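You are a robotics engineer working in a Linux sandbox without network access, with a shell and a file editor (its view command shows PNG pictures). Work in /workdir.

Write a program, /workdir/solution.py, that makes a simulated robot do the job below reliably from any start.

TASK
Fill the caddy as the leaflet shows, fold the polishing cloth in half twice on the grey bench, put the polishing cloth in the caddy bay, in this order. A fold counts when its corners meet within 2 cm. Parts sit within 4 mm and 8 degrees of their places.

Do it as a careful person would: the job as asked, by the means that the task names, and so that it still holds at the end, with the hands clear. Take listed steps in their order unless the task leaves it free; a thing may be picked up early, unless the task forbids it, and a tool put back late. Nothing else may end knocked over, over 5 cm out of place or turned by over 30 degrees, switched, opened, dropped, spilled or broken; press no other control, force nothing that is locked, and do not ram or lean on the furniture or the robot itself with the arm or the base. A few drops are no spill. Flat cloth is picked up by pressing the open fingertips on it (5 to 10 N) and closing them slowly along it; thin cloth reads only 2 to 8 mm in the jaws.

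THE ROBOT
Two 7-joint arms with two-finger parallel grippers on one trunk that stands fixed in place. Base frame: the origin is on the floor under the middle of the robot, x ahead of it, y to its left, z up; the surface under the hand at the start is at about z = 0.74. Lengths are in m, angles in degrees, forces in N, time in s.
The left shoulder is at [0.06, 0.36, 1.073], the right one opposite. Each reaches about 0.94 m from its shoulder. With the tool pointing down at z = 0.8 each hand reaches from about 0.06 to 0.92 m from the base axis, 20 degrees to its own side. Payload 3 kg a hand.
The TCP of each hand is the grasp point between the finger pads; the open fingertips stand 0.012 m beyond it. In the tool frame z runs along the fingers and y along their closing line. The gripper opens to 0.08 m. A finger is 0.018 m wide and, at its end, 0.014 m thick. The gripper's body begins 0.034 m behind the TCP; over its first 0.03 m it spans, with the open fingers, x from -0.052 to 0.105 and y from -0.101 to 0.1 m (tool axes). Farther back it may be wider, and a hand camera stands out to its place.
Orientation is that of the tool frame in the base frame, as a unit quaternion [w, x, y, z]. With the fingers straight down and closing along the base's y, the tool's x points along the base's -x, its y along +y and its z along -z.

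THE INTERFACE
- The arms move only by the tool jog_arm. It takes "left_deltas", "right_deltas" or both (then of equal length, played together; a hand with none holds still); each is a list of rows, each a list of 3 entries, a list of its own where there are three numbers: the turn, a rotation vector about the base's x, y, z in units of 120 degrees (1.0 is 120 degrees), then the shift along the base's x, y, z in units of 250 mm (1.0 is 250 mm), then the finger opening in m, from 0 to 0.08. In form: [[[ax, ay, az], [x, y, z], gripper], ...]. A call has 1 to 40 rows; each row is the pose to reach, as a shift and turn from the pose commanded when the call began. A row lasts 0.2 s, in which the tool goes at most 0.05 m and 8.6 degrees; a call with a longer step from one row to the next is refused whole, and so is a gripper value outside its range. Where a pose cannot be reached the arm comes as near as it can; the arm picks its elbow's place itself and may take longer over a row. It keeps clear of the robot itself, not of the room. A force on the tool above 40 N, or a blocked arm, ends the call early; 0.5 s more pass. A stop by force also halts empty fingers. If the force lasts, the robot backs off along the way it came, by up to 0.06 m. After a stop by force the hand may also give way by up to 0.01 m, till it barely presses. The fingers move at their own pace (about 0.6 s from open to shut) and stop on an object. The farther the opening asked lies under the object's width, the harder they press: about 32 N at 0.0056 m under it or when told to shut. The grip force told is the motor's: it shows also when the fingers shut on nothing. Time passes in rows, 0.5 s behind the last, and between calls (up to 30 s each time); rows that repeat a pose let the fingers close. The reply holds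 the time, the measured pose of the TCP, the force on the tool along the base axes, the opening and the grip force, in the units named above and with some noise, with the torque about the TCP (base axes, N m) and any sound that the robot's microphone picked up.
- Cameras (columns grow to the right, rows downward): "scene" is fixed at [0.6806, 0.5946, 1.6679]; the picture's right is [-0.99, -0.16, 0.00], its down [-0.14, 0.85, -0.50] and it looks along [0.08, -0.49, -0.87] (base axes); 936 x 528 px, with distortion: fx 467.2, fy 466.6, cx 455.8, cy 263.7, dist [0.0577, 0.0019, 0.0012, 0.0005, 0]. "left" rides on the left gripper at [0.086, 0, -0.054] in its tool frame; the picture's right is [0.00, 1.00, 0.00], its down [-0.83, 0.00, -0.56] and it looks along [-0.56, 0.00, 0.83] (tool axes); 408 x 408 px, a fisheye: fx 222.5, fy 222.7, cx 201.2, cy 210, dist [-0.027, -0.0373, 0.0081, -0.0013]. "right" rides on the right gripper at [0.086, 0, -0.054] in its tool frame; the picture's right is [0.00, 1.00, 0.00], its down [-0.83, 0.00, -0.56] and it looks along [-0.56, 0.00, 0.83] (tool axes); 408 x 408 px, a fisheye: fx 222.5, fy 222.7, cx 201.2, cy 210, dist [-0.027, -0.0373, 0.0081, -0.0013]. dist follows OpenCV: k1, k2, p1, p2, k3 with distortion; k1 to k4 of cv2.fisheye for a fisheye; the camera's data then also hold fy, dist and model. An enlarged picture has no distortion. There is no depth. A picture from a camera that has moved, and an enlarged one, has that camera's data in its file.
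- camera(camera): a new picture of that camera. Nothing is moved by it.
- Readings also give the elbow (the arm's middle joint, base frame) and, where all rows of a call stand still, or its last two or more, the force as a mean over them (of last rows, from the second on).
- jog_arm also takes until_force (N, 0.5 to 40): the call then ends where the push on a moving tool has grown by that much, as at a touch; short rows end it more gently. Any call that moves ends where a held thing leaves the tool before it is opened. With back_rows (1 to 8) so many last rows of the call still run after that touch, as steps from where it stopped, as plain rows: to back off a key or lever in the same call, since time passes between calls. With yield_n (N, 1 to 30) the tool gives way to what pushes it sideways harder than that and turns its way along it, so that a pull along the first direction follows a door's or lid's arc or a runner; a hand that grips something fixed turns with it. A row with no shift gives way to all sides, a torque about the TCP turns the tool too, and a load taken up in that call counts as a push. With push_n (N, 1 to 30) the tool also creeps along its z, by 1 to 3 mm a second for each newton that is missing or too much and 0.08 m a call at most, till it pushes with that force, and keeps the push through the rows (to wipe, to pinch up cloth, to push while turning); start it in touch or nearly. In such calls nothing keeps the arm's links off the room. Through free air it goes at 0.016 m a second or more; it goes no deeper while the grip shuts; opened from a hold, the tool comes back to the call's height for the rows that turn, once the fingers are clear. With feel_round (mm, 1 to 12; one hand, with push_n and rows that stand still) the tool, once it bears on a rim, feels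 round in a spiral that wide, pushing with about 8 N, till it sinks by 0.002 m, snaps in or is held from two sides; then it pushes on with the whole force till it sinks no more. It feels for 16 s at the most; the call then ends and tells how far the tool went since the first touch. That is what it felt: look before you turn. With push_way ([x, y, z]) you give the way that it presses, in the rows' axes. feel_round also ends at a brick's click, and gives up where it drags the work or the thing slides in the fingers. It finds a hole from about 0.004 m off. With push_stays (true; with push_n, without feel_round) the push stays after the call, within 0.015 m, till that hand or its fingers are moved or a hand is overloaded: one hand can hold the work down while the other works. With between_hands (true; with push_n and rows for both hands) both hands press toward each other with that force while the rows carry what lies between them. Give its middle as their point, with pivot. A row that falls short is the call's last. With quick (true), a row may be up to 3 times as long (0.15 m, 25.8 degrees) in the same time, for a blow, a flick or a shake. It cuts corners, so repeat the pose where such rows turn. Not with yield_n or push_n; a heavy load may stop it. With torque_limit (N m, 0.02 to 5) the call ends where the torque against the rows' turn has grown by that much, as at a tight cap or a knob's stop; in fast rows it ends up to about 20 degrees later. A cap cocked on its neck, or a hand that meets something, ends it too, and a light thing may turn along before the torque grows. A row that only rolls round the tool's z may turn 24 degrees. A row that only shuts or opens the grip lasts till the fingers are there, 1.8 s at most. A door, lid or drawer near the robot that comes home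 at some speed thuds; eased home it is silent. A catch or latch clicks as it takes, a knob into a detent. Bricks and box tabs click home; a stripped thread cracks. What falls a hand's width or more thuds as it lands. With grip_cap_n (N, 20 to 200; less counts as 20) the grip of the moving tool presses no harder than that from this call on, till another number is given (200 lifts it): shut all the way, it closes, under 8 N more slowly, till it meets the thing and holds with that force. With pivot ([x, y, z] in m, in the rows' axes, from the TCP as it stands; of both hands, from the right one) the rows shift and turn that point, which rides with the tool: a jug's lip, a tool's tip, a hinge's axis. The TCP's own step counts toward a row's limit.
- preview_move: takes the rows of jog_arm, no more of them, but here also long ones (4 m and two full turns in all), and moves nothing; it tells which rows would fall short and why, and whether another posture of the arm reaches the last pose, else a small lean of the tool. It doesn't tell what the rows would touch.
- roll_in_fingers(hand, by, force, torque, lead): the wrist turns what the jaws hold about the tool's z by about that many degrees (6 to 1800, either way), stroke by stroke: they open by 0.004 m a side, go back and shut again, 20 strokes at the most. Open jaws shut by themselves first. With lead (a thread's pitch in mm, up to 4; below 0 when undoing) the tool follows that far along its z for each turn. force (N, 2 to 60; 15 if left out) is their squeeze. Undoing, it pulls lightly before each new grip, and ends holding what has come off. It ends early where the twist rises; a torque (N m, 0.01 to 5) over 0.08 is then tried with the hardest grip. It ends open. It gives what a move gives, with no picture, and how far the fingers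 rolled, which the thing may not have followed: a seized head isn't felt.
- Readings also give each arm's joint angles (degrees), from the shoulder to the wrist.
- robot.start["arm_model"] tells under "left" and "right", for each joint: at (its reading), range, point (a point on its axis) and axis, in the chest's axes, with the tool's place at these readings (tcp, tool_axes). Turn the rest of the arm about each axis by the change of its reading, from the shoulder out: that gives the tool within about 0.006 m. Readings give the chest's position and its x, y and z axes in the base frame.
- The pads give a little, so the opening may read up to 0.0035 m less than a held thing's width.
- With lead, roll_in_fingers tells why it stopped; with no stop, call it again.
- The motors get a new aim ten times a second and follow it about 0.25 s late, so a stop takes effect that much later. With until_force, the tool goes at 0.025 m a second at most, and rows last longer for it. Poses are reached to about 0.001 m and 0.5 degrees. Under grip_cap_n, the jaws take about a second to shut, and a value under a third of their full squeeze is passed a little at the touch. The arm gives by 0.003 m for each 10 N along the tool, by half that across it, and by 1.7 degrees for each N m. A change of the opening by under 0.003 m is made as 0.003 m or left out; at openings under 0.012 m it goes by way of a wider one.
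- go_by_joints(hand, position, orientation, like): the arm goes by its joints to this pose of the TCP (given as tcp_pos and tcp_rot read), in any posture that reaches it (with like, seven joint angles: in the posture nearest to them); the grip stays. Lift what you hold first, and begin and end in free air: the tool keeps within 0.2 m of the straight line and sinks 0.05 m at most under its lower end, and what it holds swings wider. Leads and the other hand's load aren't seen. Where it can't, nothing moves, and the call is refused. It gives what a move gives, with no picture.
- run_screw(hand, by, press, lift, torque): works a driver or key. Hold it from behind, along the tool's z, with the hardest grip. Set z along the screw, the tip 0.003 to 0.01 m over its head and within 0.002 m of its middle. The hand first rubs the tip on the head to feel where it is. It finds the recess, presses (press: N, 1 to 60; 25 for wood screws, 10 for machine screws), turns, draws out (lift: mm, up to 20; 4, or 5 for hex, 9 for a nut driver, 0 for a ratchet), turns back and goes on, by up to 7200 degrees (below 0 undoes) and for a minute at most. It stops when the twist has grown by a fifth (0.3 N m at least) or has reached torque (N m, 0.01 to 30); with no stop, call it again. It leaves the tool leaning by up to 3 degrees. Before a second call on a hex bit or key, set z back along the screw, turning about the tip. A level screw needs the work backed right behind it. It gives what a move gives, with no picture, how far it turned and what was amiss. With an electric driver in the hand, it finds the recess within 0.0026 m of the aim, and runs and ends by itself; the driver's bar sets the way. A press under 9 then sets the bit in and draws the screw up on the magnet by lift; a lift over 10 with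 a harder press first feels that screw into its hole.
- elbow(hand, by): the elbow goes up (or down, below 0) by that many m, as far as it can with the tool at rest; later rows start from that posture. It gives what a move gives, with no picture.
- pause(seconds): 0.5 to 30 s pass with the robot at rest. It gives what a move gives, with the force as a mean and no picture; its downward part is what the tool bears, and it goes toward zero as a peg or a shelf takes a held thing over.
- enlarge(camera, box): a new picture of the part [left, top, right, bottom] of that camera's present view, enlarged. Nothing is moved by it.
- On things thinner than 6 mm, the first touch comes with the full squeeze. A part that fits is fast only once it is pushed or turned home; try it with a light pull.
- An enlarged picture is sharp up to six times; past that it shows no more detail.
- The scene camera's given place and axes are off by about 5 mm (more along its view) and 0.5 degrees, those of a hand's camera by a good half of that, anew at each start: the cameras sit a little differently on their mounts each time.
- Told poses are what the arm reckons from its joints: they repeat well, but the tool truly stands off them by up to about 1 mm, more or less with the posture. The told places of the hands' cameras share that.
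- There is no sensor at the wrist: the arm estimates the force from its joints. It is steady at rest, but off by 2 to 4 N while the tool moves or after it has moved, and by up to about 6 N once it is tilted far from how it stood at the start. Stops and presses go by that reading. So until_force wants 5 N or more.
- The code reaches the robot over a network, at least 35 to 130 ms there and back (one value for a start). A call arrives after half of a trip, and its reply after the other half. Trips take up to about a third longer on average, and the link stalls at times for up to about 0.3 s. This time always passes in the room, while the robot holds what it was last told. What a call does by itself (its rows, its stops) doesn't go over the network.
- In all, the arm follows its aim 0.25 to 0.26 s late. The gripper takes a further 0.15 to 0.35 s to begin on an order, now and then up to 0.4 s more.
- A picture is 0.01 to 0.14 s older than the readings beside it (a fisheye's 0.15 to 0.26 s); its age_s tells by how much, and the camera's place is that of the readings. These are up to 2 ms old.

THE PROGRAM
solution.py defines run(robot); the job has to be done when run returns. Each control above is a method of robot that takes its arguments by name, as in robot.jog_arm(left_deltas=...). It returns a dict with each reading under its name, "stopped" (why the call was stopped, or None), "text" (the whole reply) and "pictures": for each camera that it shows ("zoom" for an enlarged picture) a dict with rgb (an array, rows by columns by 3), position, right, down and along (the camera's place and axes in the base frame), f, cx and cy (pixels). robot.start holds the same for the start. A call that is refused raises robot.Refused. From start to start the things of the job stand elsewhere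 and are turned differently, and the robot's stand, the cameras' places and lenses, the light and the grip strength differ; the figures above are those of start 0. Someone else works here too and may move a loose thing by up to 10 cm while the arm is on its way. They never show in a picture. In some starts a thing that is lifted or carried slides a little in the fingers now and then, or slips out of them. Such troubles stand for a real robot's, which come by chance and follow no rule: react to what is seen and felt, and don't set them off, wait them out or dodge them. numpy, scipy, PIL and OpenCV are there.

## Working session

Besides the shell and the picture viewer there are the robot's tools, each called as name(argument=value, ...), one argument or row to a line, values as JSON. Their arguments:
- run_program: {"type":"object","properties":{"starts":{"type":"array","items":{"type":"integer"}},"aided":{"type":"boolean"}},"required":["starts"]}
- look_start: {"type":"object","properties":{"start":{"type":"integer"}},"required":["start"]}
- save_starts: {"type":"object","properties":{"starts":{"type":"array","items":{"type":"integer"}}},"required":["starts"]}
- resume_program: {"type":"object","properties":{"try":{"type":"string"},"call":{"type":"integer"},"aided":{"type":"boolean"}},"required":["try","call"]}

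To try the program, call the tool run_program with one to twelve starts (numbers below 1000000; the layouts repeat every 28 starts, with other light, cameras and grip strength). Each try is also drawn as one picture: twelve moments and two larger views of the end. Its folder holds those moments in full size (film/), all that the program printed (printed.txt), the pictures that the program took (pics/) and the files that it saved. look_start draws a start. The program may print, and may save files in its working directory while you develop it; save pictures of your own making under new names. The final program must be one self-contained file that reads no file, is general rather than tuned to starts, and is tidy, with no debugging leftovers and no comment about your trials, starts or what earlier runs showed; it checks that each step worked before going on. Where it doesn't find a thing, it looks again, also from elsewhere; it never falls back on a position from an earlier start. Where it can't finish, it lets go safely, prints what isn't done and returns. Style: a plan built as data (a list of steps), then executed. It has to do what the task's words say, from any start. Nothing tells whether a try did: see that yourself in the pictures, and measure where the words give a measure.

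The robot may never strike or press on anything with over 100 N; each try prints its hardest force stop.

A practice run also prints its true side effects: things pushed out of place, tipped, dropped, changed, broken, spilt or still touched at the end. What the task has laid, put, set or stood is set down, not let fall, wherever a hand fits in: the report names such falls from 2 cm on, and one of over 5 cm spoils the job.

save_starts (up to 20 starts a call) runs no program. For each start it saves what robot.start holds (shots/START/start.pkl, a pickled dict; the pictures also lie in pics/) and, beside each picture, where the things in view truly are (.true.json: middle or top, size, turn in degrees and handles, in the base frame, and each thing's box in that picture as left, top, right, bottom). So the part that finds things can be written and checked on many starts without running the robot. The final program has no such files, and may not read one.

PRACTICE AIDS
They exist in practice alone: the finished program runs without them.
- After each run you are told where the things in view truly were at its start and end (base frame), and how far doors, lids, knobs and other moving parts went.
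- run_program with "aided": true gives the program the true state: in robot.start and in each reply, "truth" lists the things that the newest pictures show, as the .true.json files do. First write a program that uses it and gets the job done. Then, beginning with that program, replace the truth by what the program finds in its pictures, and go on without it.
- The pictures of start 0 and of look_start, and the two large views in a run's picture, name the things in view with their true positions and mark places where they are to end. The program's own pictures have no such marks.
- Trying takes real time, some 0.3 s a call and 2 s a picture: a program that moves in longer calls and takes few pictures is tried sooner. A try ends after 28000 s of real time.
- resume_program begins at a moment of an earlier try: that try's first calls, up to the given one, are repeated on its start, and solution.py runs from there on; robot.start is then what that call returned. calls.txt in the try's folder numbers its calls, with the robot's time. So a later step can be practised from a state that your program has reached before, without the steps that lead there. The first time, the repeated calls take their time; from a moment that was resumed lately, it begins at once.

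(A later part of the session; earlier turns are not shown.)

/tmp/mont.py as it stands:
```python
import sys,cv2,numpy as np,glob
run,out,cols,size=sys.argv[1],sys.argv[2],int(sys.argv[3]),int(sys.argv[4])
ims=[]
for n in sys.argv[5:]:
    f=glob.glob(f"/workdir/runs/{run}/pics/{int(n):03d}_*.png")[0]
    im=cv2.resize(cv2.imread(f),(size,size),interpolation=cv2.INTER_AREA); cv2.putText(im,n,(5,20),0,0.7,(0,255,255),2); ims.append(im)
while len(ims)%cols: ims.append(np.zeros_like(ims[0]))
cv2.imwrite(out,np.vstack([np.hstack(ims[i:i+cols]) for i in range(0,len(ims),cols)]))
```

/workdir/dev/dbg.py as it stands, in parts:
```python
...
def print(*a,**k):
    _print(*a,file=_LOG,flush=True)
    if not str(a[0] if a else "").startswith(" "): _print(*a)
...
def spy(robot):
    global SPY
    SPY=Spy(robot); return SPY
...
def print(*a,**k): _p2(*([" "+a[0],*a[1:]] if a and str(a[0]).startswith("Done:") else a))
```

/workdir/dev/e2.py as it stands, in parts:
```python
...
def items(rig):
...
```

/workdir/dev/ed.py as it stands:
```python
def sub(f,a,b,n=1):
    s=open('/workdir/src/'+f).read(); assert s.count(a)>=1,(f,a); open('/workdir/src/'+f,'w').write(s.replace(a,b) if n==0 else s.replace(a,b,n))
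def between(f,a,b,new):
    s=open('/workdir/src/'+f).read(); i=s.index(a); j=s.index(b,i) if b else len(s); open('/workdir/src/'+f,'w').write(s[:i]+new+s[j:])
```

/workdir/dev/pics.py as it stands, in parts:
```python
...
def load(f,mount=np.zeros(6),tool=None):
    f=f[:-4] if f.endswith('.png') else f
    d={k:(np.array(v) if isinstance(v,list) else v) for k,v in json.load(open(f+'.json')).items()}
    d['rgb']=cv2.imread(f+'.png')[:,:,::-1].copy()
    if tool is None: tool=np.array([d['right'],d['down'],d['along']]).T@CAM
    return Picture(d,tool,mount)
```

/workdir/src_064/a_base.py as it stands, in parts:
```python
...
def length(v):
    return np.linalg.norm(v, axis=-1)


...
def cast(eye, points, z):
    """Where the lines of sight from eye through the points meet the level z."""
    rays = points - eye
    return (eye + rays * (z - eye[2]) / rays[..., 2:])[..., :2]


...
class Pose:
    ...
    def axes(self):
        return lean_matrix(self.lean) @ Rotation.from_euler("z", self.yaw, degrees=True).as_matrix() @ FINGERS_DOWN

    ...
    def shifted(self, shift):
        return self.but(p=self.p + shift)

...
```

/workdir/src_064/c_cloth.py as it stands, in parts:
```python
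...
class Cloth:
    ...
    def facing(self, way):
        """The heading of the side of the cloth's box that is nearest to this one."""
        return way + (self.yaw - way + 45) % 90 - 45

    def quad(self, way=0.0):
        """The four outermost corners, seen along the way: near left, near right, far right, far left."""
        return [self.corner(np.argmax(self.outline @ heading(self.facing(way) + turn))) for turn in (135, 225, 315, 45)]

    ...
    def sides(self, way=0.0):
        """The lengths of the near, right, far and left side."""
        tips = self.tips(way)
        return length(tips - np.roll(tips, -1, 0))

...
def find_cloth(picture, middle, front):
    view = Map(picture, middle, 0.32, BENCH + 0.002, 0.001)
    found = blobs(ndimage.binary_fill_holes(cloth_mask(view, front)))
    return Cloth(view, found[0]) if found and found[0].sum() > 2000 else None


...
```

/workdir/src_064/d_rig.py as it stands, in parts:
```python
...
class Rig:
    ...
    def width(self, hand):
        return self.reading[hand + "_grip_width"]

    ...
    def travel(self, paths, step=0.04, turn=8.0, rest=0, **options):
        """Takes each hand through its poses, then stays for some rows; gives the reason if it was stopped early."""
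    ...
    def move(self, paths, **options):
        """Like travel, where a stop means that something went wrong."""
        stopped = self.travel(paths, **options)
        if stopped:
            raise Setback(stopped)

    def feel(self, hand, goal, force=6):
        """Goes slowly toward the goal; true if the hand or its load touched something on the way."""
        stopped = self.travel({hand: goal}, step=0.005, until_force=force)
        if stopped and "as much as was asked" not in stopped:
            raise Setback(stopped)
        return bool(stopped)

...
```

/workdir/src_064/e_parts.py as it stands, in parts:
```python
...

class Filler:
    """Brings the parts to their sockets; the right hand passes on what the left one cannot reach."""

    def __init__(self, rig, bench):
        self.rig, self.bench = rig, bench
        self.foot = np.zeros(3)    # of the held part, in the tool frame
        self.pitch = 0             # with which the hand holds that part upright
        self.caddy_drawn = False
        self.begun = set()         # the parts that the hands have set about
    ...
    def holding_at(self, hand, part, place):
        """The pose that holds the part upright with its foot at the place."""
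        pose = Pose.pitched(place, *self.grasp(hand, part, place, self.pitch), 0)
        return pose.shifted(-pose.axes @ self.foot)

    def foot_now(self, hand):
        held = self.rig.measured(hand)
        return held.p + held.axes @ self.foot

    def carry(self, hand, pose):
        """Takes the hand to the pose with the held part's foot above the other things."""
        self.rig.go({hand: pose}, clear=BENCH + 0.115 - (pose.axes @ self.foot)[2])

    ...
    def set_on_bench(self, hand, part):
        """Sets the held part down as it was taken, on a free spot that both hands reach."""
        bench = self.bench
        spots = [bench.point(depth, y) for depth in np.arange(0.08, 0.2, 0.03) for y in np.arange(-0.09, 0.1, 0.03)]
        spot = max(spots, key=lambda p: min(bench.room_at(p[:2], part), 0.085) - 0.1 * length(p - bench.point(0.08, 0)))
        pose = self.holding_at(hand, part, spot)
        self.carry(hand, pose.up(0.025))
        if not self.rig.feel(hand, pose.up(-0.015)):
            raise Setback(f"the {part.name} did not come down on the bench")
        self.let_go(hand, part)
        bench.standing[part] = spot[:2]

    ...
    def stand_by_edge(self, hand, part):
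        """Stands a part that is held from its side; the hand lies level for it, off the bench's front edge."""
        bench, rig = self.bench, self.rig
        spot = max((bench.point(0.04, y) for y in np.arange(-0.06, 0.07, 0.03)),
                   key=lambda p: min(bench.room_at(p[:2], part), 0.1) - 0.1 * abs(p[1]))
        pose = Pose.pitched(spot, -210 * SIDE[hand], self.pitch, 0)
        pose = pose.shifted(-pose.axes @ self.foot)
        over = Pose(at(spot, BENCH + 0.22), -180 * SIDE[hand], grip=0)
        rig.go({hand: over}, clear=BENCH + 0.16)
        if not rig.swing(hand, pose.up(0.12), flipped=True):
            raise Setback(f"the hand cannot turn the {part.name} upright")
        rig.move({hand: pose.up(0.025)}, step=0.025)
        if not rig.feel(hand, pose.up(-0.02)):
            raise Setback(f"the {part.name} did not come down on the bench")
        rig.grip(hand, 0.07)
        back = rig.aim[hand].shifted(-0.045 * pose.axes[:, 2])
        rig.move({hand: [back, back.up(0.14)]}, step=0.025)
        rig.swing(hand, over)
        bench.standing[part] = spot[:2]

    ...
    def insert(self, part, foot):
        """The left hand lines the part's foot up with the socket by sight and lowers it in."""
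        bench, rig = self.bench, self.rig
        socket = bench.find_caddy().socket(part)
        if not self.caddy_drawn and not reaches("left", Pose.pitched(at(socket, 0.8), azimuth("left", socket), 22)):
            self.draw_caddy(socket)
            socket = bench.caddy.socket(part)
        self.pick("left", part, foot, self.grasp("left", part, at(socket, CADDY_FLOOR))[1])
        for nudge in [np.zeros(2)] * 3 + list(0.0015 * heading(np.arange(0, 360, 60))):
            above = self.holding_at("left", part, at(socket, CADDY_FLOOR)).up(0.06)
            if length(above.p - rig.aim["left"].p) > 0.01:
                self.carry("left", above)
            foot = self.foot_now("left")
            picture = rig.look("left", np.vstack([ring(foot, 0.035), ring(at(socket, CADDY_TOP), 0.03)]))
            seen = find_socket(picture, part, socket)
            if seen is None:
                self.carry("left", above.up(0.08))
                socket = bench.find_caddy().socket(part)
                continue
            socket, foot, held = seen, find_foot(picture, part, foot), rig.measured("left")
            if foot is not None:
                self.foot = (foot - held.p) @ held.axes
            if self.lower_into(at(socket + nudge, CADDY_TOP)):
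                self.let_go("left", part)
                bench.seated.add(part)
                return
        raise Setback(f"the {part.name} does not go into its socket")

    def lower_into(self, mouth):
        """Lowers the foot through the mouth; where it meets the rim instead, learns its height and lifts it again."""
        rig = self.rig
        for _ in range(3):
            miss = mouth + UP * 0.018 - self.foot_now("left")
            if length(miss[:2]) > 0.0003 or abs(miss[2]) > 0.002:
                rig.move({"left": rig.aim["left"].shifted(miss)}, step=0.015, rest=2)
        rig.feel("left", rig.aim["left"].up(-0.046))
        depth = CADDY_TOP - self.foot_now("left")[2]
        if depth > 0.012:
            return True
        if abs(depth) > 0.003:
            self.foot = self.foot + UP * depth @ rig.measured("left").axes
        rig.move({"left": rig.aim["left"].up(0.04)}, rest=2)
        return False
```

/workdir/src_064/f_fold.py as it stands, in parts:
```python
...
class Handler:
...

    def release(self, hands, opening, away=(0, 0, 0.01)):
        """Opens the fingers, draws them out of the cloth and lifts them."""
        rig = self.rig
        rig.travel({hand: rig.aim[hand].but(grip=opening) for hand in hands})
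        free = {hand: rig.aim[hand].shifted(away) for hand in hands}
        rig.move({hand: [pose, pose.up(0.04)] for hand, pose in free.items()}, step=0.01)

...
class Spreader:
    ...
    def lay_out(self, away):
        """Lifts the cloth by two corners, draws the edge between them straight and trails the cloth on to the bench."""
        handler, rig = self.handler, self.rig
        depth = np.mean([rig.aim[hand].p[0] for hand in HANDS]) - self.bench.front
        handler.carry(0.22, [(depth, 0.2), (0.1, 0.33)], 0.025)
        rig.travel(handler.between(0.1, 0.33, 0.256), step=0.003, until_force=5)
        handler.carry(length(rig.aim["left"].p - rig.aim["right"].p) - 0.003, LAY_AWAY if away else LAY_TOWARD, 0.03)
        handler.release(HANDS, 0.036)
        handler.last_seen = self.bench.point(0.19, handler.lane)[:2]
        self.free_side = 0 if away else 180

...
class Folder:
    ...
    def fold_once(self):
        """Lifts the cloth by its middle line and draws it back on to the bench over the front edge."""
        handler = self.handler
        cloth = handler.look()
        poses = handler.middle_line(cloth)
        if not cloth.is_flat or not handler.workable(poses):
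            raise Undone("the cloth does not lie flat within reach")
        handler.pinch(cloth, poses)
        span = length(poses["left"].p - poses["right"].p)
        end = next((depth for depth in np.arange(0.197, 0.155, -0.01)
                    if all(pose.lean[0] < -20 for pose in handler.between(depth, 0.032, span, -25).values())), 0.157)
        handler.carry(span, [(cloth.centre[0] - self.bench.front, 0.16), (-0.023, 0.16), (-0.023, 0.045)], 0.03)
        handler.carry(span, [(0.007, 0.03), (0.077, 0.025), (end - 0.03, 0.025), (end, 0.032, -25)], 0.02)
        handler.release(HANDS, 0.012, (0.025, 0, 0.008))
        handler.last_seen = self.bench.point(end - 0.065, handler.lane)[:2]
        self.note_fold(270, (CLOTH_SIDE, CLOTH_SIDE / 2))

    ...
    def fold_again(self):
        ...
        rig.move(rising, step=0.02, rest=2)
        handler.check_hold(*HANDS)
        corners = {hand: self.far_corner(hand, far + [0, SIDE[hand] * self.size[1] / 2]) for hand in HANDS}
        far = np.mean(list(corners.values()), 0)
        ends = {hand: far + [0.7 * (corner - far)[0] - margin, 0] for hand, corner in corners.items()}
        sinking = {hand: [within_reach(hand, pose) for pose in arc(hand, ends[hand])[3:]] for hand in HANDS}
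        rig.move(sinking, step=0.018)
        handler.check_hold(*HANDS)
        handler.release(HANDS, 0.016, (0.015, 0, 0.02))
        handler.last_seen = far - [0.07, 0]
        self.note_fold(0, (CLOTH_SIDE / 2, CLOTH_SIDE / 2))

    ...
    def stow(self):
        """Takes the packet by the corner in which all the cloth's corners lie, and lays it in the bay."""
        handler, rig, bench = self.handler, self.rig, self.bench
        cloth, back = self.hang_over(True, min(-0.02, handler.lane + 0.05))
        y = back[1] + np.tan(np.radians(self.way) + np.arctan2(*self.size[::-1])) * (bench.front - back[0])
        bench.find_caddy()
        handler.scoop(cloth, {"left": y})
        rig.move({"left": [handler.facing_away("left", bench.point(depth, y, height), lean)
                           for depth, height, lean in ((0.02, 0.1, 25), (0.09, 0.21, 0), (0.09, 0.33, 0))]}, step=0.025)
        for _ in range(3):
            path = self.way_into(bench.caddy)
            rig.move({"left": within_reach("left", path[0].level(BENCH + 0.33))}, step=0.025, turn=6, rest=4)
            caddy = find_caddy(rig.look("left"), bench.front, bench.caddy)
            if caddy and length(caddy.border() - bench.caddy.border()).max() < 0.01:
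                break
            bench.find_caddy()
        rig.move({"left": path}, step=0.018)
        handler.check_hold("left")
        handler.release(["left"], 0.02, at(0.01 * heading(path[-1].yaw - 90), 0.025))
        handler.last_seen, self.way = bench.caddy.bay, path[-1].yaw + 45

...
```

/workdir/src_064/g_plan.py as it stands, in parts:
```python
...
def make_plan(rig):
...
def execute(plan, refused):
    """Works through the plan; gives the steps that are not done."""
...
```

View /tmp/m3.png

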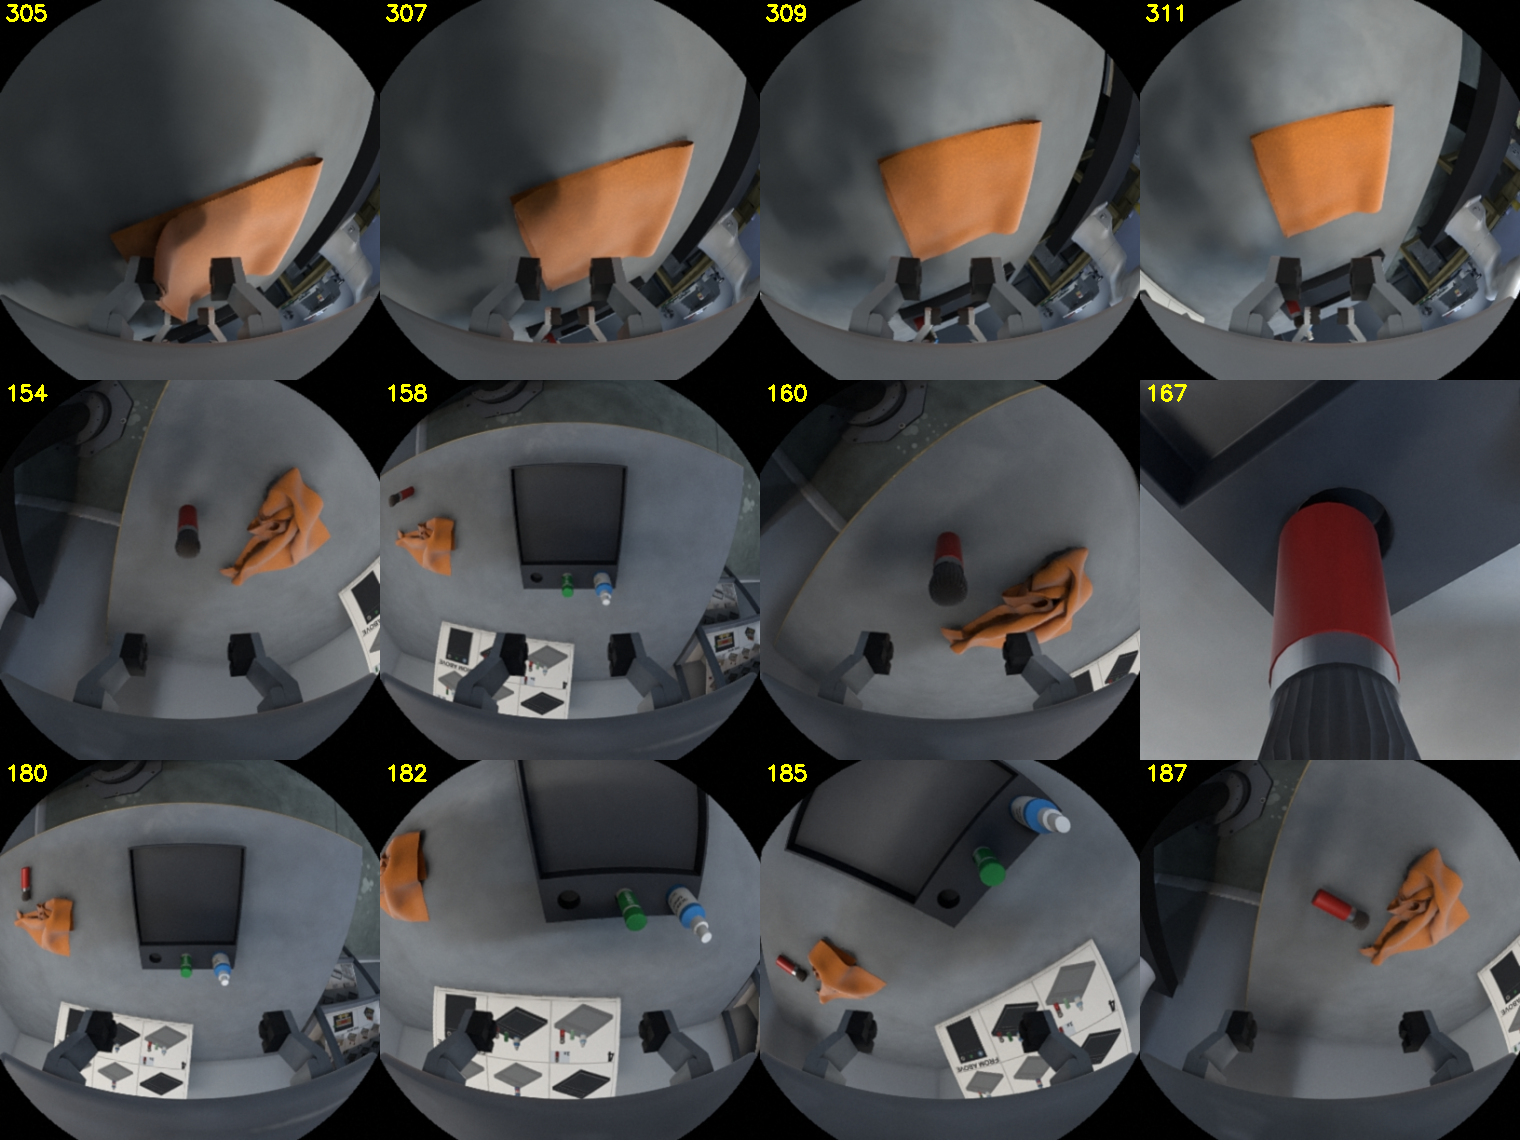

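```bash
cd /workdir; cat dev/ed.py | head -30; python - <<'E'
import re
p="src/f_fold.py"; s=open(p).read()
old='''    def release(self, hands, opening, away=(0, 0, 0.01)):
        """Opens the fingers, draws them out of the cloth and lifts them."""
        rig = self.rig
        rig.travel({hand: rig.aim[hand].but(grip=opening) for hand in hands})
'''
new='''    def release(self, hands, play, away=(0, 0, 0.01)):
        """Opens the fingers that much wider than what they hold, draws them out of the cloth and lifts them."""
        rig = self.rig
        rig.travel({hand: rig.aim[hand].but(grip=min(rig.width(hand) + play, 0.08)) for hand in hands})
'''
assert old in s; s=s.replace(old,new)
s=s.replace("handler.release(HANDS, 0.036)","handler.release(HANDS, 0.034)").replace("handler.release(HANDS, 0.012, (0.025","handler.release(HANDS, 0.01, (0.025").replace("handler.release(HANDS, 0.016, (0.015","handler.release(HANDS, 0.014, (0.015").replace('handler.release(["left"], 0.02,','handler.release(["left"], 0.016,')
open(p,"w").write(s)
E
python - <<'E'
import glob,re,collections
W=collections.defaultdict(list)
for f in glob.glob("/workdir/runs/05[0-9]_*/log.txt"):
    stage=None;prev=None
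    for l in open(f):
        m=re.match(r" == (\w+)",l)
        if m and m[1] in("fold_once","fold_again","stow","spread","smooth","settle","crease"): stage=m[1]
        if l.startswith("  #") and " w0." in l:
            w=[float(x) for x in re.findall(r" w(0\.\d+)",l)]
            if prev and stage in("fold_once","fold_again","stow") and len(w)==len(prev) and " n=1 " in l and 0.01<max(w)<0.022 and max(prev)<0.012 and min(w)>min(prev)+0.004: W[stage].append(tuple(prev))
            prev=w
for k,v in W.items(): print(k,len(v),sorted(collections.Counter(round(1000*x) for t in v for x in t).items()))
E
cat > dev/t13.py <<'E'
def run(robot):
    rig=Rig(spy(robot)); plan=make_plan(rig); print("left",execute(plan[:4],robot.Refused))
E
dev/mk.sh dev/dbg.py dev/t13.py
```

```text
def sub(f,a,b,n=1):
    s=open('/workdir/src/'+f).read(); assert s.count(a)>=1,(f,a); open('/workdir/src/'+f,'w').write(s.replace(a,b) if n==0 else s.replace(a,b,n))
def between(f,a,b,new):
    s=open('/workdir/src/'+f).read(); i=s.index(a); j=s.index(b,i) if b else len(s); open('/workdir/src/'+f,'w').write(s[:i]+new+s[j:])
fold_once 48 [(2, 80), (3, 16)]
fold_again 44 [(2, 41), (3, 47)]
stow 41 [(4, 39), (5, 2)]
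```

run_program(
  starts=[1005],
  aided=true,
)

```text
start 1005: the program ran to its end; ended at 342 s after 194 calls; force stops 0; side effects: none; picture: runs/068_start1005/film.png
truly, at the start (base frame, m): care caddy middle [0.636, 0.357, 0.752], turned -90.0 degrees; pocket spray middle [0.638, -0.225, 0.789], turned -90.0 degrees; swab tube middle [0.731, -0.207, 0.776], turned -96.0 degrees; dusting brush middle [0.543, -0.22, 0.781], turned -95.0 degrees; polishing cloth middle [0.641, 0.036, 0.755], its own corners [[0.673, 0.102, 0.746], [0.61, 0.059, 0.741], [0.599, -0.083, 0.741], [0.745, 0.063, 0.741]], 25% lying open; grey bench top [0.838, 0.125, 0.74], turned -90.0 degrees; caddy bay top [0.608, 0.357, 0.744], turned -90.0 degrees
truly, at the end (base frame, m): care caddy middle [0.636, 0.357, 0.752], turned -90.0 degrees; pocket spray middle [0.732, 0.423, 0.793], turned -115.0 degrees; swab tube middle [0.733, 0.355, 0.78], turned -81.0 degrees; dusting brush middle [0.734, 0.291, 0.785], turned -68.0 degrees; polishing cloth middle [0.641, 0.036, 0.755], its own corners [[0.673, 0.102, 0.746], [0.61, 0.059, 0.741], [0.599, -0.083, 0.741], [0.745, 0.063, 0.741]], 25% lying open; grey bench top [0.838, 0.125, 0.74], turned -90.0 degrees; caddy bay top [0.608, 0.357, 0.744], turned -90.0 degrees; care caddy leaflet middle [1.045, 0.15, 0.873], turned -99.0 degrees
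Trouble (stand the pocket spray in its socket): stopped in row 3 (left hand): the held thing left the tool; the commanded pose is now the measured one
left []
```

```bash
cd /workdir; cat > solution.py <<'E'
def run(robot):
    r = robot.start
    print(r["t"], r["left_tcp_pos"], r["left_tcp_rot"], r["left_force"], r["left_grip_width"], r["left_gripper_force"], r["stopped"])
    r = robot.camera(camera="left")
    print([{k: t[k] for k in ("centre", "tilt", "foot_top_z")} for t in r["truth"] if t["name"] == "dusting brush"])
    robot.enlarge(camera="left", box=[100, 150, 300, 350])
E
python /tmp/mont.py 064_start1005 /tmp/m1.png 3 400 167 263 276; python /tmp/mont.py 064_start1007 /tmp/m2.png 3 400 141 148 189;  python -c "
import cv2,numpy as np
cv2.imwrite('/tmp/m3.png',np.vstack([cv2.imread('/tmp/m1.png'),cv2.imread('/tmp/m2.png')]))"
```

```text
(no output)
```

resume_program(
  try="064_start1005",
  call=137,
  aided=true,
)

```text
start 1005: the program ran to its end; ended at 236 s after 2 calls; force stops 0; side effects: cc brush is still touched; picture: runs/069_start1005/film.png
truly, at the start (base frame, m): care caddy middle [0.636, 0.357, 0.752], turned -90.0 degrees; pocket spray middle [0.638, -0.225, 0.789], turned -90.0 degrees; swab tube middle [0.731, -0.207, 0.776], turned -96.0 degrees; dusting brush middle [0.543, -0.22, 0.781], turned -95.0 degrees; polishing cloth middle [0.641, 0.036, 0.755], its own corners [[0.673, 0.102, 0.746], [0.61, 0.059, 0.741], [0.599, -0.083, 0.741], [0.745, 0.063, 0.741]], 25% lying open; grey bench top [0.838, 0.125, 0.74], turned -90.0 degrees; caddy bay top [0.608, 0.357, 0.744], turned -90.0 degrees
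truly, at the end (base frame, m): care caddy middle [0.636, 0.357, 0.752], turned -90.0 degrees; pocket spray middle [0.732, 0.424, 0.793], turned -19.0 degrees; swab tube middle [0.733, 0.355, 0.78], turned -82.0 degrees; dusting brush middle [0.731, 0.291, 0.815], turned -81.0 degrees; polishing cloth middle [0.641, 0.036, 0.755], its own corners [[0.673, 0.102, 0.746], [0.61, 0.059, 0.741], [0.599, -0.083, 0.741], [0.745, 0.063, 0.741]], 25% lying open; grey bench top [0.838, 0.125, 0.74], turned -90.0 degrees; caddy bay top [0.608, 0.357, 0.744], turned -90.0 degrees; care caddy leaflet middle [1.045, 0.15, 0.873], turned -99.0 degrees
235.5 [0.7336, 0.2907, 0.8571] [-0.002, 0.309, 0.951, -0.002] [-2.3, -0.6, 1.8] 0.0246 28.5 None
[{'centre': [0.731, 0.291, 0.815], 'tilt': 2, 'foot_top_z': [0.773, 0.857]}]
```

View /tmp/m3.png

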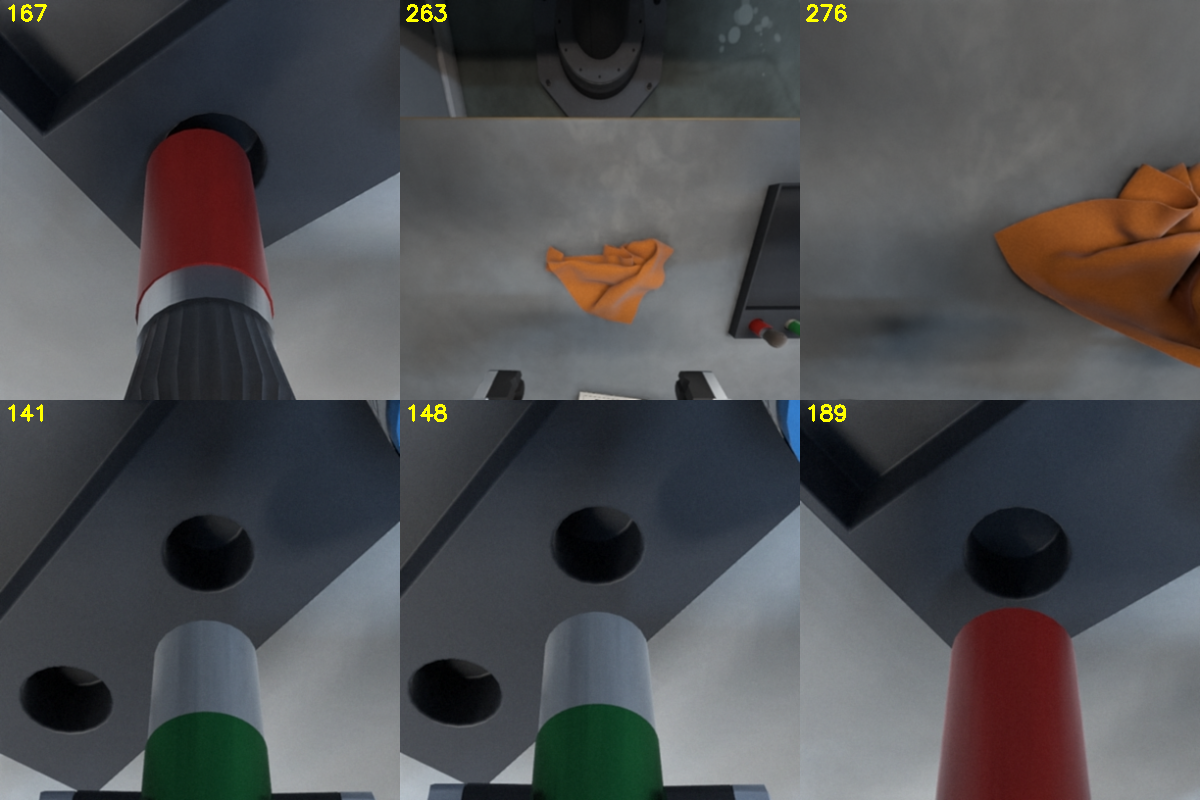

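```bash
cd /workdir; python - <<'E'
import sys; sys.path.insert(0,"dev")
from ed import *
sub("e_parts.py",'''        self.carry(hand, pose.up(0.025))
        if not self.rig.feel(hand, pose.up(-0.015)):''','''        self.carry(hand, pose.up(MOST_SLIDE))
        if not self.rig.feel(hand, pose.up(-0.015)):''')
sub("e_parts.py",'''        rig.move({hand: pose.up(0.025)}, step=0.025)
        if not rig.feel(hand, pose.up(-0.02)):''','''        rig.move({hand: pose.up(MOST_SLIDE)}, step=0.025)
        if not rig.feel(hand, pose.up(-0.02)):''')
sub("e_parts.py",'''above = self.holding_at("left", part, at(socket, CADDY_FLOOR)).up(0.06)''','''above = self.holding_at("left", part, at(socket, CADDY_FLOOR)).up(CADDY_TOP - CADDY_FLOOR + MOST_SLIDE)''')
between("e_parts.py",'''        rig = self.rig
        for _ in range(3):
            miss = mouth''','''        depth = CADDY_TOP - self.foot_now''','''        rig, start = self.rig, mouth + UP * 0.018
        if not rig.feel("left", rig.aim["left"].shifted(start - self.foot_now("left")), 8):
            for _ in range(3):
                miss = start - self.foot_now("left")
                if length(miss[:2]) > 0.0003 or abs(miss[2]) > 0.002:
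                    rig.move({"left": rig.aim["left"].shifted(miss)}, rest=2)
            rig.feel("left", rig.aim["left"].up(-0.046))
''')
E
head -12 src/e_parts.py; tail -22 src/e_parts.py; cat dev/pics.py; cat dev/logs.py | head -40
```

```text
# ---------------------------------------------------------------- the bench

class Bench:
    """What is known of the work place, and the looks that find it out."""

    def __init__(self, rig):
        self.rig = rig
        self.front = None               # the x of the front edge
        self.caddy = None
        self.heap = np.empty((0, 2))    # the points that the crumpled cloth covers
        self.standing = {}              # where the loose parts were last seen
        self.seated = set()
            if self.lower_into(at(socket + nudge, CADDY_TOP)):
                self.let_go("left", part)
                bench.seated.add(part)
                return
        raise Setback(f"the {part.name} does not go into its socket")

    def lower_into(self, mouth):
        """Lowers the foot through the mouth; where it meets the rim instead, learns its height and lifts it again."""
        rig, start = self.rig, mouth + UP * 0.018
        if not rig.feel("left", rig.aim["left"].shifted(start - self.foot_now("left")), 8):
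            for _ in range(3):
                miss = start - self.foot_now("left")
                if length(miss[:2]) > 0.0003 or abs(miss[2]) > 0.002:
                    rig.move({"left": rig.aim["left"].shifted(miss)}, rest=2)
            rig.feel("left", rig.aim["left"].up(-0.046))
        depth = CADDY_TOP - self.foot_now("left")[2]
        if depth > 0.012:
            return True
        if abs(depth) > 0.003:
            self.foot = self.foot + UP * depth @ rig.measured("left").axes
        rig.move({"left": rig.aim["left"].up(0.04)}, rest=2)
        return False
import sys,json,glob,pickle; sys.path.insert(0,'/workdir')
from solution import *
from builtins import print
CAM=np.array([[0, 1, 0], [-0.827, 0, -0.562], [-0.562, 0, 0.827]])
def load(f,mount=np.zeros(6),tool=None):
    f=f[:-4] if f.endswith('.png') else f
    d={k:(np.array(v) if isinstance(v,list) else v) for k,v in json.load(open(f+'.json')).items()}
    d['rgb']=cv2.imread(f+'.png')[:,:,::-1].copy()
    if tool is None: tool=np.array([d['right'],d['down'],d['along']]).T@CAM
    return Picture(d,tool,mount)
import sys,re,glob; sys.path.insert(0,'/workdir/dev')
from pics import *
def events(run):
    """yields (line, picture loader, front) for the vision lines of a log"""
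    L=open(run+'/log.txt').read().split('\n'); pics=sorted((p for p in glob.glob(run+'/pics/*.png') if '/000_' not in p),key=lambda p:int(p.split('/')[-1].split('_')[0])); k=-1
    mount={h:np.zeros(6) for h in HANDS}; front=None; hand=None
    for i,l in enumerate(L):
        m=re.match(r"  #\d+ (camera|enlarge) \{'camera': '(\w+)'",l)
        if m: k+=1; hand=m[2]
        if '> fit_mount' in l: a,front=eval(l.split('->')[1]); mount[hand]=np.array(a)
        if l.startswith('   >') and hand in HANDS and k<len(pics):
            def get(f=pics[k],h=hand,mt=mount[hand]):
                return load(f,mt)
            yield l,get,front,pics[k],L[i+1]
```

```bash
cd /workdir; python - <<'E'
import sys; sys.path.insert(0,"dev")
from ed import *
sub("e_parts.py",'''class Filler:''','''MOST_SLIDE = 0.04    # how far a part can slide down in the fingers and still be held


class Filler:''')
E
grep -n -B4 -A4 "^MOST_SLIDE" src/e_parts.py; dev/mk.sh; cd /tmp; cat > /tmp/a1.py <<'E'
import sys; sys.path.insert(0,'/workdir/dev')
from pics import *
run='/workdir/runs/064_start1007'
fs=sorted(glob.glob(run+'/pics/*_zoom.png'),key=lambda p:int(p.split('/')[-1].split('_')[0]))
out=[]
for f in fs:
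    n=int(f.split('/')[-1].split('_')[0])
    if n<310: continue
    p=load(f); mid=cast(p.eye,p.eye+p.axes[2],BENCH)
    if p.eye[2]<1.05: continue
    c=find_cloth(p,mid,0.388)
    if c is None: continue
    out.append((n,c.whole,c.area,c.sides(),[k.flaw for k in c.quad()],c.skew,c.is_flat,c.facing(0),c.centre))
pickle.dump(out,open('/tmp/a1.pkl','wb'))
print(len(out))
for n,w,a,s,fl,sk,flat,fa,ce in out:
    if a>0.06: print(n,int(w),f"{a:.4f}",(s*1000).round().astype(int),np.round(fl,1),round(sk*1000),flat,round(fa),ce.round(2))
E
timeout 550 python /tmp/a1.py | head -90
```

```text
114-
115-
116-# ---------------------------------------------------------------- filling the caddy
117-
118:MOST_SLIDE = 0.04    # how far a part can slide down in the fingers and still be held
119-
120-
121-class Filler:
122-    """Brings the parts to their sockets; the right hand passes on what the left one cannot reach."""
113
651 1 0.0631 [319 255 282 141] [1.7 1.6 2.4 0.6] -96 False 22 [ 0.5  -0.01]
670 1 0.0784 [271 249 295 280] [2.1 0.7 1.8 0.7] -58 False 10 [ 0.61 -0.07]
690 1 0.0842 [289 274 293 263] [1.3 0.6 2.5 0.6] -31 False 3 [ 0.53 -0.02]
710 1 0.0839 [298 293 279 258] [1.2 0.5 1.8 0.8] -37 False 6 [ 0.52 -0.03]
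729 1 0.0859 [276 274 290 279] [2.9 0.6 1.9 1. ] -32 False 1 [ 0.58 -0.05]
749 1 0.0837 [275 268 291 276] [3.  0.6 1.4 1. ] -35 False 4 [ 0.59 -0.05]
779 1 0.0839 [288 273 294 253] [2.1 0.9 2.1 0.5] -44 False 7 [ 0.52 -0.02]
798 1 0.0832 [296 262 292 259] [2.  0.6 1.9 1.1] -37 False 4 [ 0.58 -0.05]
818 1 0.0848 [288 270 295 260] [2.2 0.6 2.1 0.6] -30 False 4 [ 0.52 -0.03]
838 1 0.0837 [290 267 290 268] [2.3 0.6 1.4 1.3] -28 False 4 [ 0.59 -0.05]
857 1 0.0843 [295 270 293 259] [1.9 0.6 2.  0.7] -26 False 3 [ 0.52 -0.03]
879 1 0.0844 [290 267 291 280] [1.3 0.5 1.4 1.1] -19 False 3 [ 0.59 -0.05]
898 1 0.0854 [298 259 293 279] [1.5 1.5 2.1 0.7] -9 False 0 [ 0.53 -0.04]
918 1 0.0827 [302 253 291 280] [1.4 0.7 1.3 1. ] -11 False 3 [ 0.59 -0.05]
937 1 0.0840 [295 255 294 278] [0.7 0.7 2.  0.7] -9 False -3 [ 0.53 -0.04]
957 1 0.0832 [304 253 291 284] [1.6 0.6 1.4 1.2] -8 False 4 [ 0.59 -0.05]
976 1 0.0840 [297 257 293 279] [0.7 0.8 2.  0.6] -13 False -3 [ 0.53 -0.05]
1086 1 0.0701 [280 263 289 188] [1.5 2.4 2.6 1.7] 44 False -11 [ 0.62 -0.03]
1105 1 0.0829 [272 288 267 277] [0.8 1.8 1.4 2.7] 35 False -2 [ 0.53 -0.05]
1115 1 0.0836 [277 287 263 284] [0.6 1.3 1.2 2.8] 37 False -1 [ 0.56 -0.04]
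1134 1 0.0843 [272 292 263 285] [0.8 2.  1.3 2.9] 41 False -1 [ 0.53 -0.05]
1143 1 0.0846 [282 290 261 290] [1.  1.4 1.3 2.5] 42 False -1 [ 0.57 -0.04]
1162 1 0.0852 [275 291 294 262] [0.6 2.  1.2 2.1] 41 False 0 [ 0.53 -0.05]
1302 1 0.0808 [303 273 262 269] [1.2 1.1 2.1 1.2] -27 False 5 [ 0.59 -0.06]
1321 1 0.0790 [296 265 293 256] [1.9 1.4 2.2 0.9] -30 False 0 [ 0.53 -0.04]
1340 1 0.0807 [292 245 302 279] [1.5 1.2 1.8 0.6] -21 False 4 [ 0.58 -0.05]
1360 1 0.0806 [300 269 284 262] [2.9 0.9 2.3 1. ] -23 False 3 [ 0.52 -0.03]
1379 1 0.0817 [289 262 283 281] [2.2 1.1 2.1 1.2] -20 False 3 [ 0.59 -0.06]
1652 1 0.0648 [271 230 292 186] [1.6 2.7 1.7 1.7] 95 False 2 [ 0.62 -0.02]
1672 1 0.0664 [294 235 297 184] [1.4 1.2 2.2 1.3] 70 False -18 [ 0.62 -0.02]
1692 1 0.0695 [297 216 299 210] [1.1 1.2 1.  2.2] 56 False -5 [ 0.51 -0.05]
1711 1 0.0651 [289 214 300 193] [1.4 3.8 1.2 1.2] 64 False -10 [ 0.61 -0.02]
1730 1 0.0646 [298 214 302 188] [1.3 1.9 2.  1.1] 57 False -10 [ 0.62 -0.02]
1750 1 0.0700 [292 211 296 216] [1.2 2.2 0.8 2.4] 60 False -5 [ 0.51 -0.05]
1785 1 0.0679 [293 224 302 192] [1.4 2.1 0.9 1.2] 57 False -11 [ 0.61 -0.02]
1804 1 0.0737 [304 216 297 207] [1.2 1.4 0.8 3.1] 56 False -4 [ 0.5  -0.05]
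1813 1 0.0735 [296 221 303 199] [2.1 2.2 0.8 2.1] 54 False -5 [ 0.56 -0.04]
1833 1 0.0661 [298 223 299 190] [1.5 1.9 1.4 0.8] 58 False -9 [ 0.61 -0.03]
1852 1 0.0718 [298 221 303 229] [1.4 0.9 1.1 1.7] 41 False -5 [ 0.51 -0.05]
1871 1 0.0682 [300 217 290 209] [1.6 1.  1.6 2.4] 70 False -6 [ 0.61 -0.03]
1899 1 0.0699 [301 206 313 202] [1.3 0.8 1.8 1.6] 45 False -5 [ 0.5  -0.05]
1919 1 0.0682 [303 225 304 199] [1.7 1.6 1.2 1.1] 54 False -8 [ 0.62 -0.02]
1938 1 0.0680 [289 202 309 227] [1.8 1.2 1.4 1.4] 48 False -7 [ 0.51 -0.05]
1959 1 0.0693 [305 217 300 200] [1.4 1.5 1.3 1.2] 48 False -7 [ 0.61 -0.02]
1978 1 0.0674 [301 201 309 194] [1.4 1.2 1.5 1.3] 34 False -7 [ 0.5  -0.05]
1997 1 0.0684 [304 221 297 197] [1.9 1.5 1.3 1.8] 51 False -6 [ 0.61 -0.03]
2017 1 0.0715 [295 202 313 232] [1.6 1.  1.4 1.5] 48 False -7 [ 0.51 -0.05]
2036 1 0.0682 [306 224 297 203] [1.4 1.5 1.7 1.4] 58 False -6 [ 0.61 -0.02]
2055 1 0.0693 [297 201 307 217] [2.1 1.5 1.2 1.4] 49 False -7 [ 0.51 -0.05]
2084 1 0.0692 [305 210 296 221] [1.8 1.9 1.2 1.5] 39 False -4 [ 0.61 -0.03]
2104 1 0.0721 [303 210 306 220] [1.3 1.2 1.2 1.7] 52 False -8 [ 0.5  -0.06]
2123 1 0.0689 [303 219 304 199] [1.3 1.4 1.6 1.8] 54 False -7 [ 0.61 -0.02]
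2142 1 0.0673 [296 195 303 206] [2.8 1.2 1.1 1.5] 37 False -8 [ 0.5  -0.05]
2161 1 0.0617 [299 213 297 193] [0.8 2.5 1.9 0.8] 38 False -4 [ 0.62 -0.03]
2180 1 0.0627 [299 209 295 198] [0.8 2.3 1.2 0.8] 34 False -3 [ 0.62 -0.03]
2191 1 0.0626 [299 209 296 199] [0.8 2.3 1.2 0.7] 35 False -3 [ 0.62 -0.03]
2211 1 0.0693 [293 211 303 216] [1.4 0.7 1.2 1.6] 30 False -4 [ 0.5  -0.05]
2230 1 0.0625 [300 218 300 191] [0.8 1.9 1.4 1.3] 33 False -2 [ 0.62 -0.04]
2249 1 0.0642 [306 220 307 207] [2.2 1.4 1.4 1.1] 26 False 1 [ 0.5  -0.05]
2268 1 0.0677 [299 212 303 232] [1.8 1.3 1.5 2. ] 32 False -2 [ 0.61 -0.04]
2287 1 0.0728 [294 219 301 245] [1.8 1.4 1.3 2.2] 27 False -5 [ 0.51 -0.05]
2318 1 0.0700 [295 227 298 227] [1.2 1.6 1.3 1.9] 43 False 2 [ 0.61 -0.03]
2337 1 0.0757 [303 224 305 231] [2.1 2.  0.9 2.2] 35 False -4 [ 0.52 -0.05]
2356 1 0.0684 [291 221 294 228] [2.1 2.2 1.  1.8] 40 False -2 [ 0.61 -0.03]
2375 1 0.0694 [298 221 309 235] [1.9 1.2 1.1 1.1] 40 False -5 [ 0.51 -0.05]
2394 1 0.0703 [293 231 302 233] [2.1 1.1 1.4 1.2] 33 False -1 [ 0.61 -0.03]
2414 1 0.0772 [305 230 307 227] [1.6 1.2 1.1 2.1] 40 False -4 [ 0.52 -0.05]
2520 1 0.0707 [294 224 306 249] [1.  1.5 1.2 2.2] 26 False -7 [ 0.51 -0.05]
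2539 1 0.0731 [292 214 308 261] [1.1 1.2 1.1 1.1] 22 False 2 [ 0.6  -0.04]
2560 1 0.0764 [297 229 298 255] [2.2 1.4 1.  2.5] 22 False -5 [ 0.52 -0.05]
2579 1 0.0708 [290 230 298 235] [2.7 1.8 1.1 2.2] 23 False -2 [ 0.52 -0.05]
```

```bash
cd /workdir; python /tmp/mont.py 064_start1007 /tmp/m1.png 4 400 690 729 798 879 937 976 1115 1162 1340 1692 1919 2394
```

```text
(no output)
```

View /tmp/m1.png

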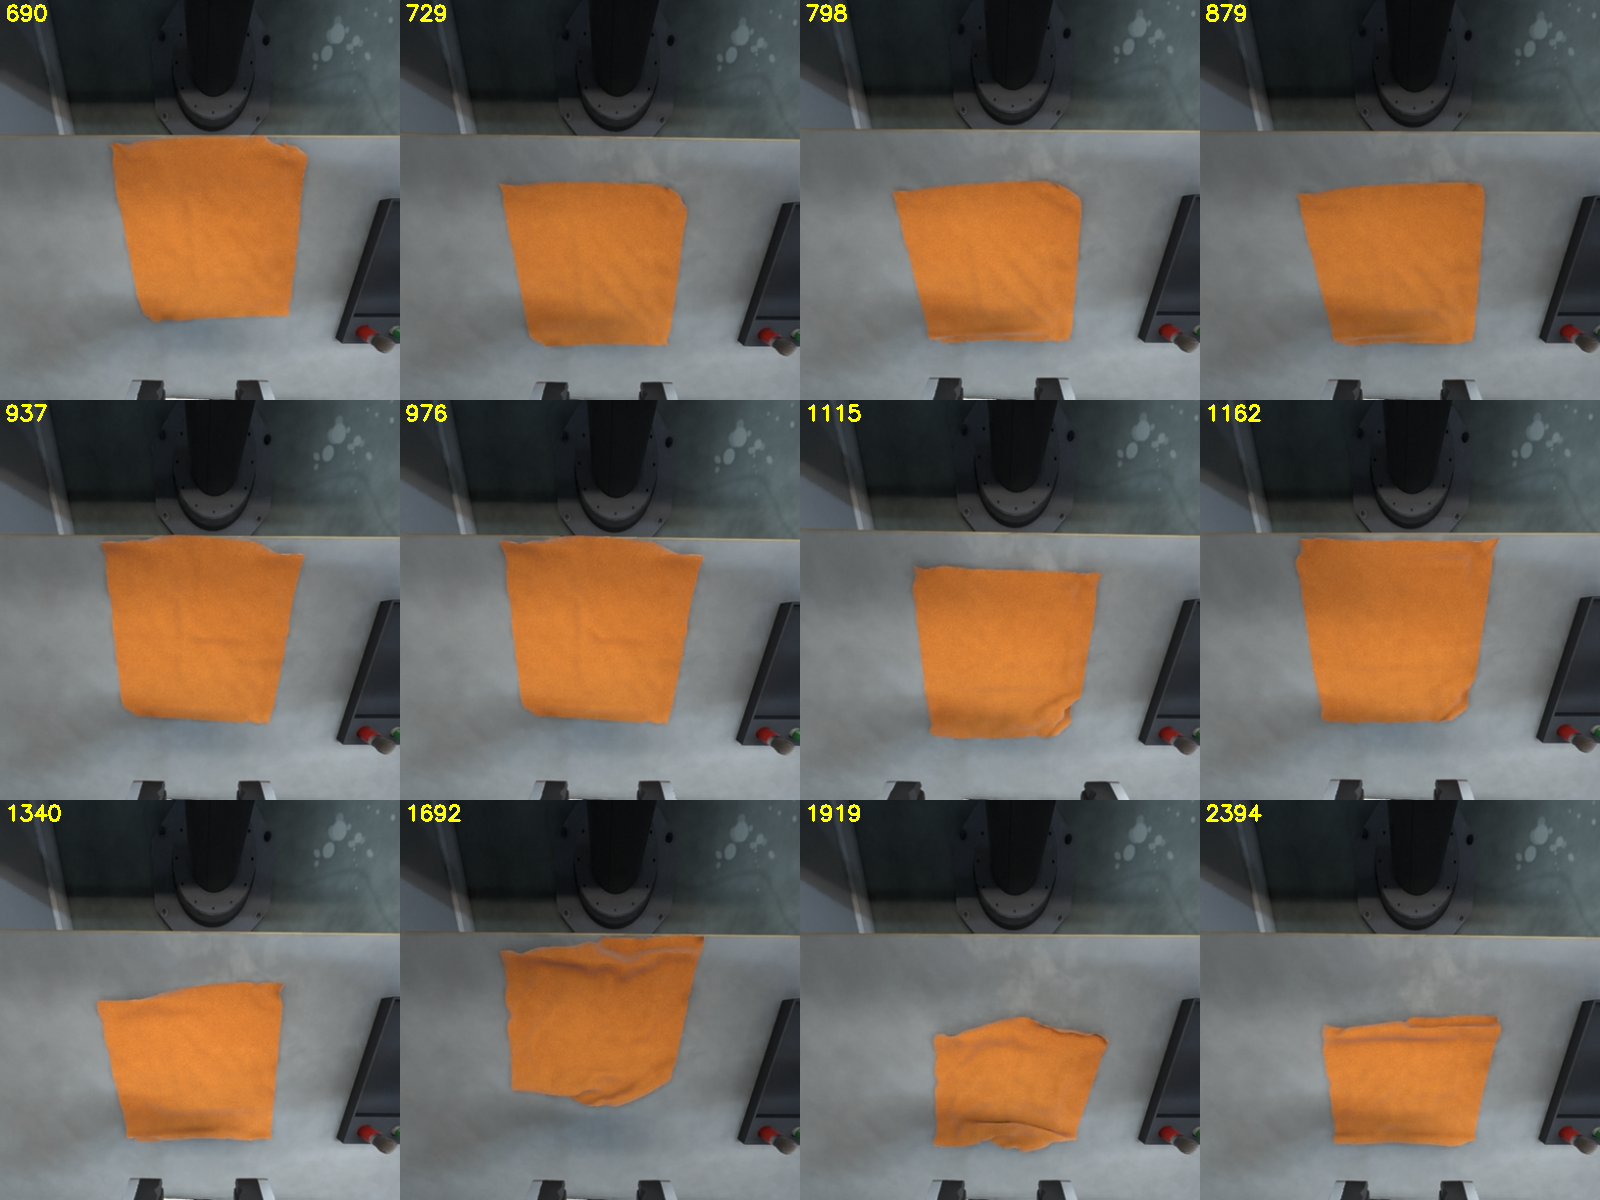

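```bash
cd /workdir; for f in $(grep -l "KIND" runs/*/log.txt); do echo "$f $(grep KIND $f) moves_after=$(sed -n '/KIND/,$p' $f | grep -c '== \(peel\|relay\|square_up\|draw_in\)') layouts=$(sed -n '/KIND/,$p' $f | grep -c '== lay_out') $(grep '^left' $f | cut -c1-50) $(tail -1 $f | cut -c1-70)"; done; echo; for f in runs/05[5-9]*/log.txt; do grep -q "== fold_once" $f && sed -n '1,/== fold_once/p' $f | grep -c '== \(peel\|lay_out\|square_up\|draw_in\)'; done | sort -n | uniq -c
```

```text
runs/055_start140/log.txt KIND 2 moves_after=47 layouts=2 left ['spread the cloth out', 'fold the cloth in h 47, 161] diag 94,259 fold1 235 worst 259 calls 502
runs/055_start142/log.txt KIND 2 moves_after=65 layouts=15 left ['spread the cloth out', 'fold the cloth in h 8, 259] diag 358,255 fold1 200 worst 358 calls 816
runs/055_start144/log.txt KIND 2 moves_after=20 layouts=5 left [] , 9, 295] diag 294,287 fold1 9 worst 295 calls 454
runs/055_start152/log.txt KIND 2 moves_after=7 layouts=3 left [] , 295, 5] diag 296,296 fold1 5 worst 297 calls 350
runs/055_start155/log.txt KIND 2 moves_after=67 layouts=3 left ['spread the cloth out', 'fold the cloth in h 89, 80] diag 210,259 fold1 132 worst 289 calls 686
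runs/055_start162/log.txt KIND 2 moves_after=0 layouts=0 left ['spread the cloth out', 'fold the cloth in h 3, 288] diag 416,405 fold1 288 worst 416 calls 236

     16 3
     11 5
```

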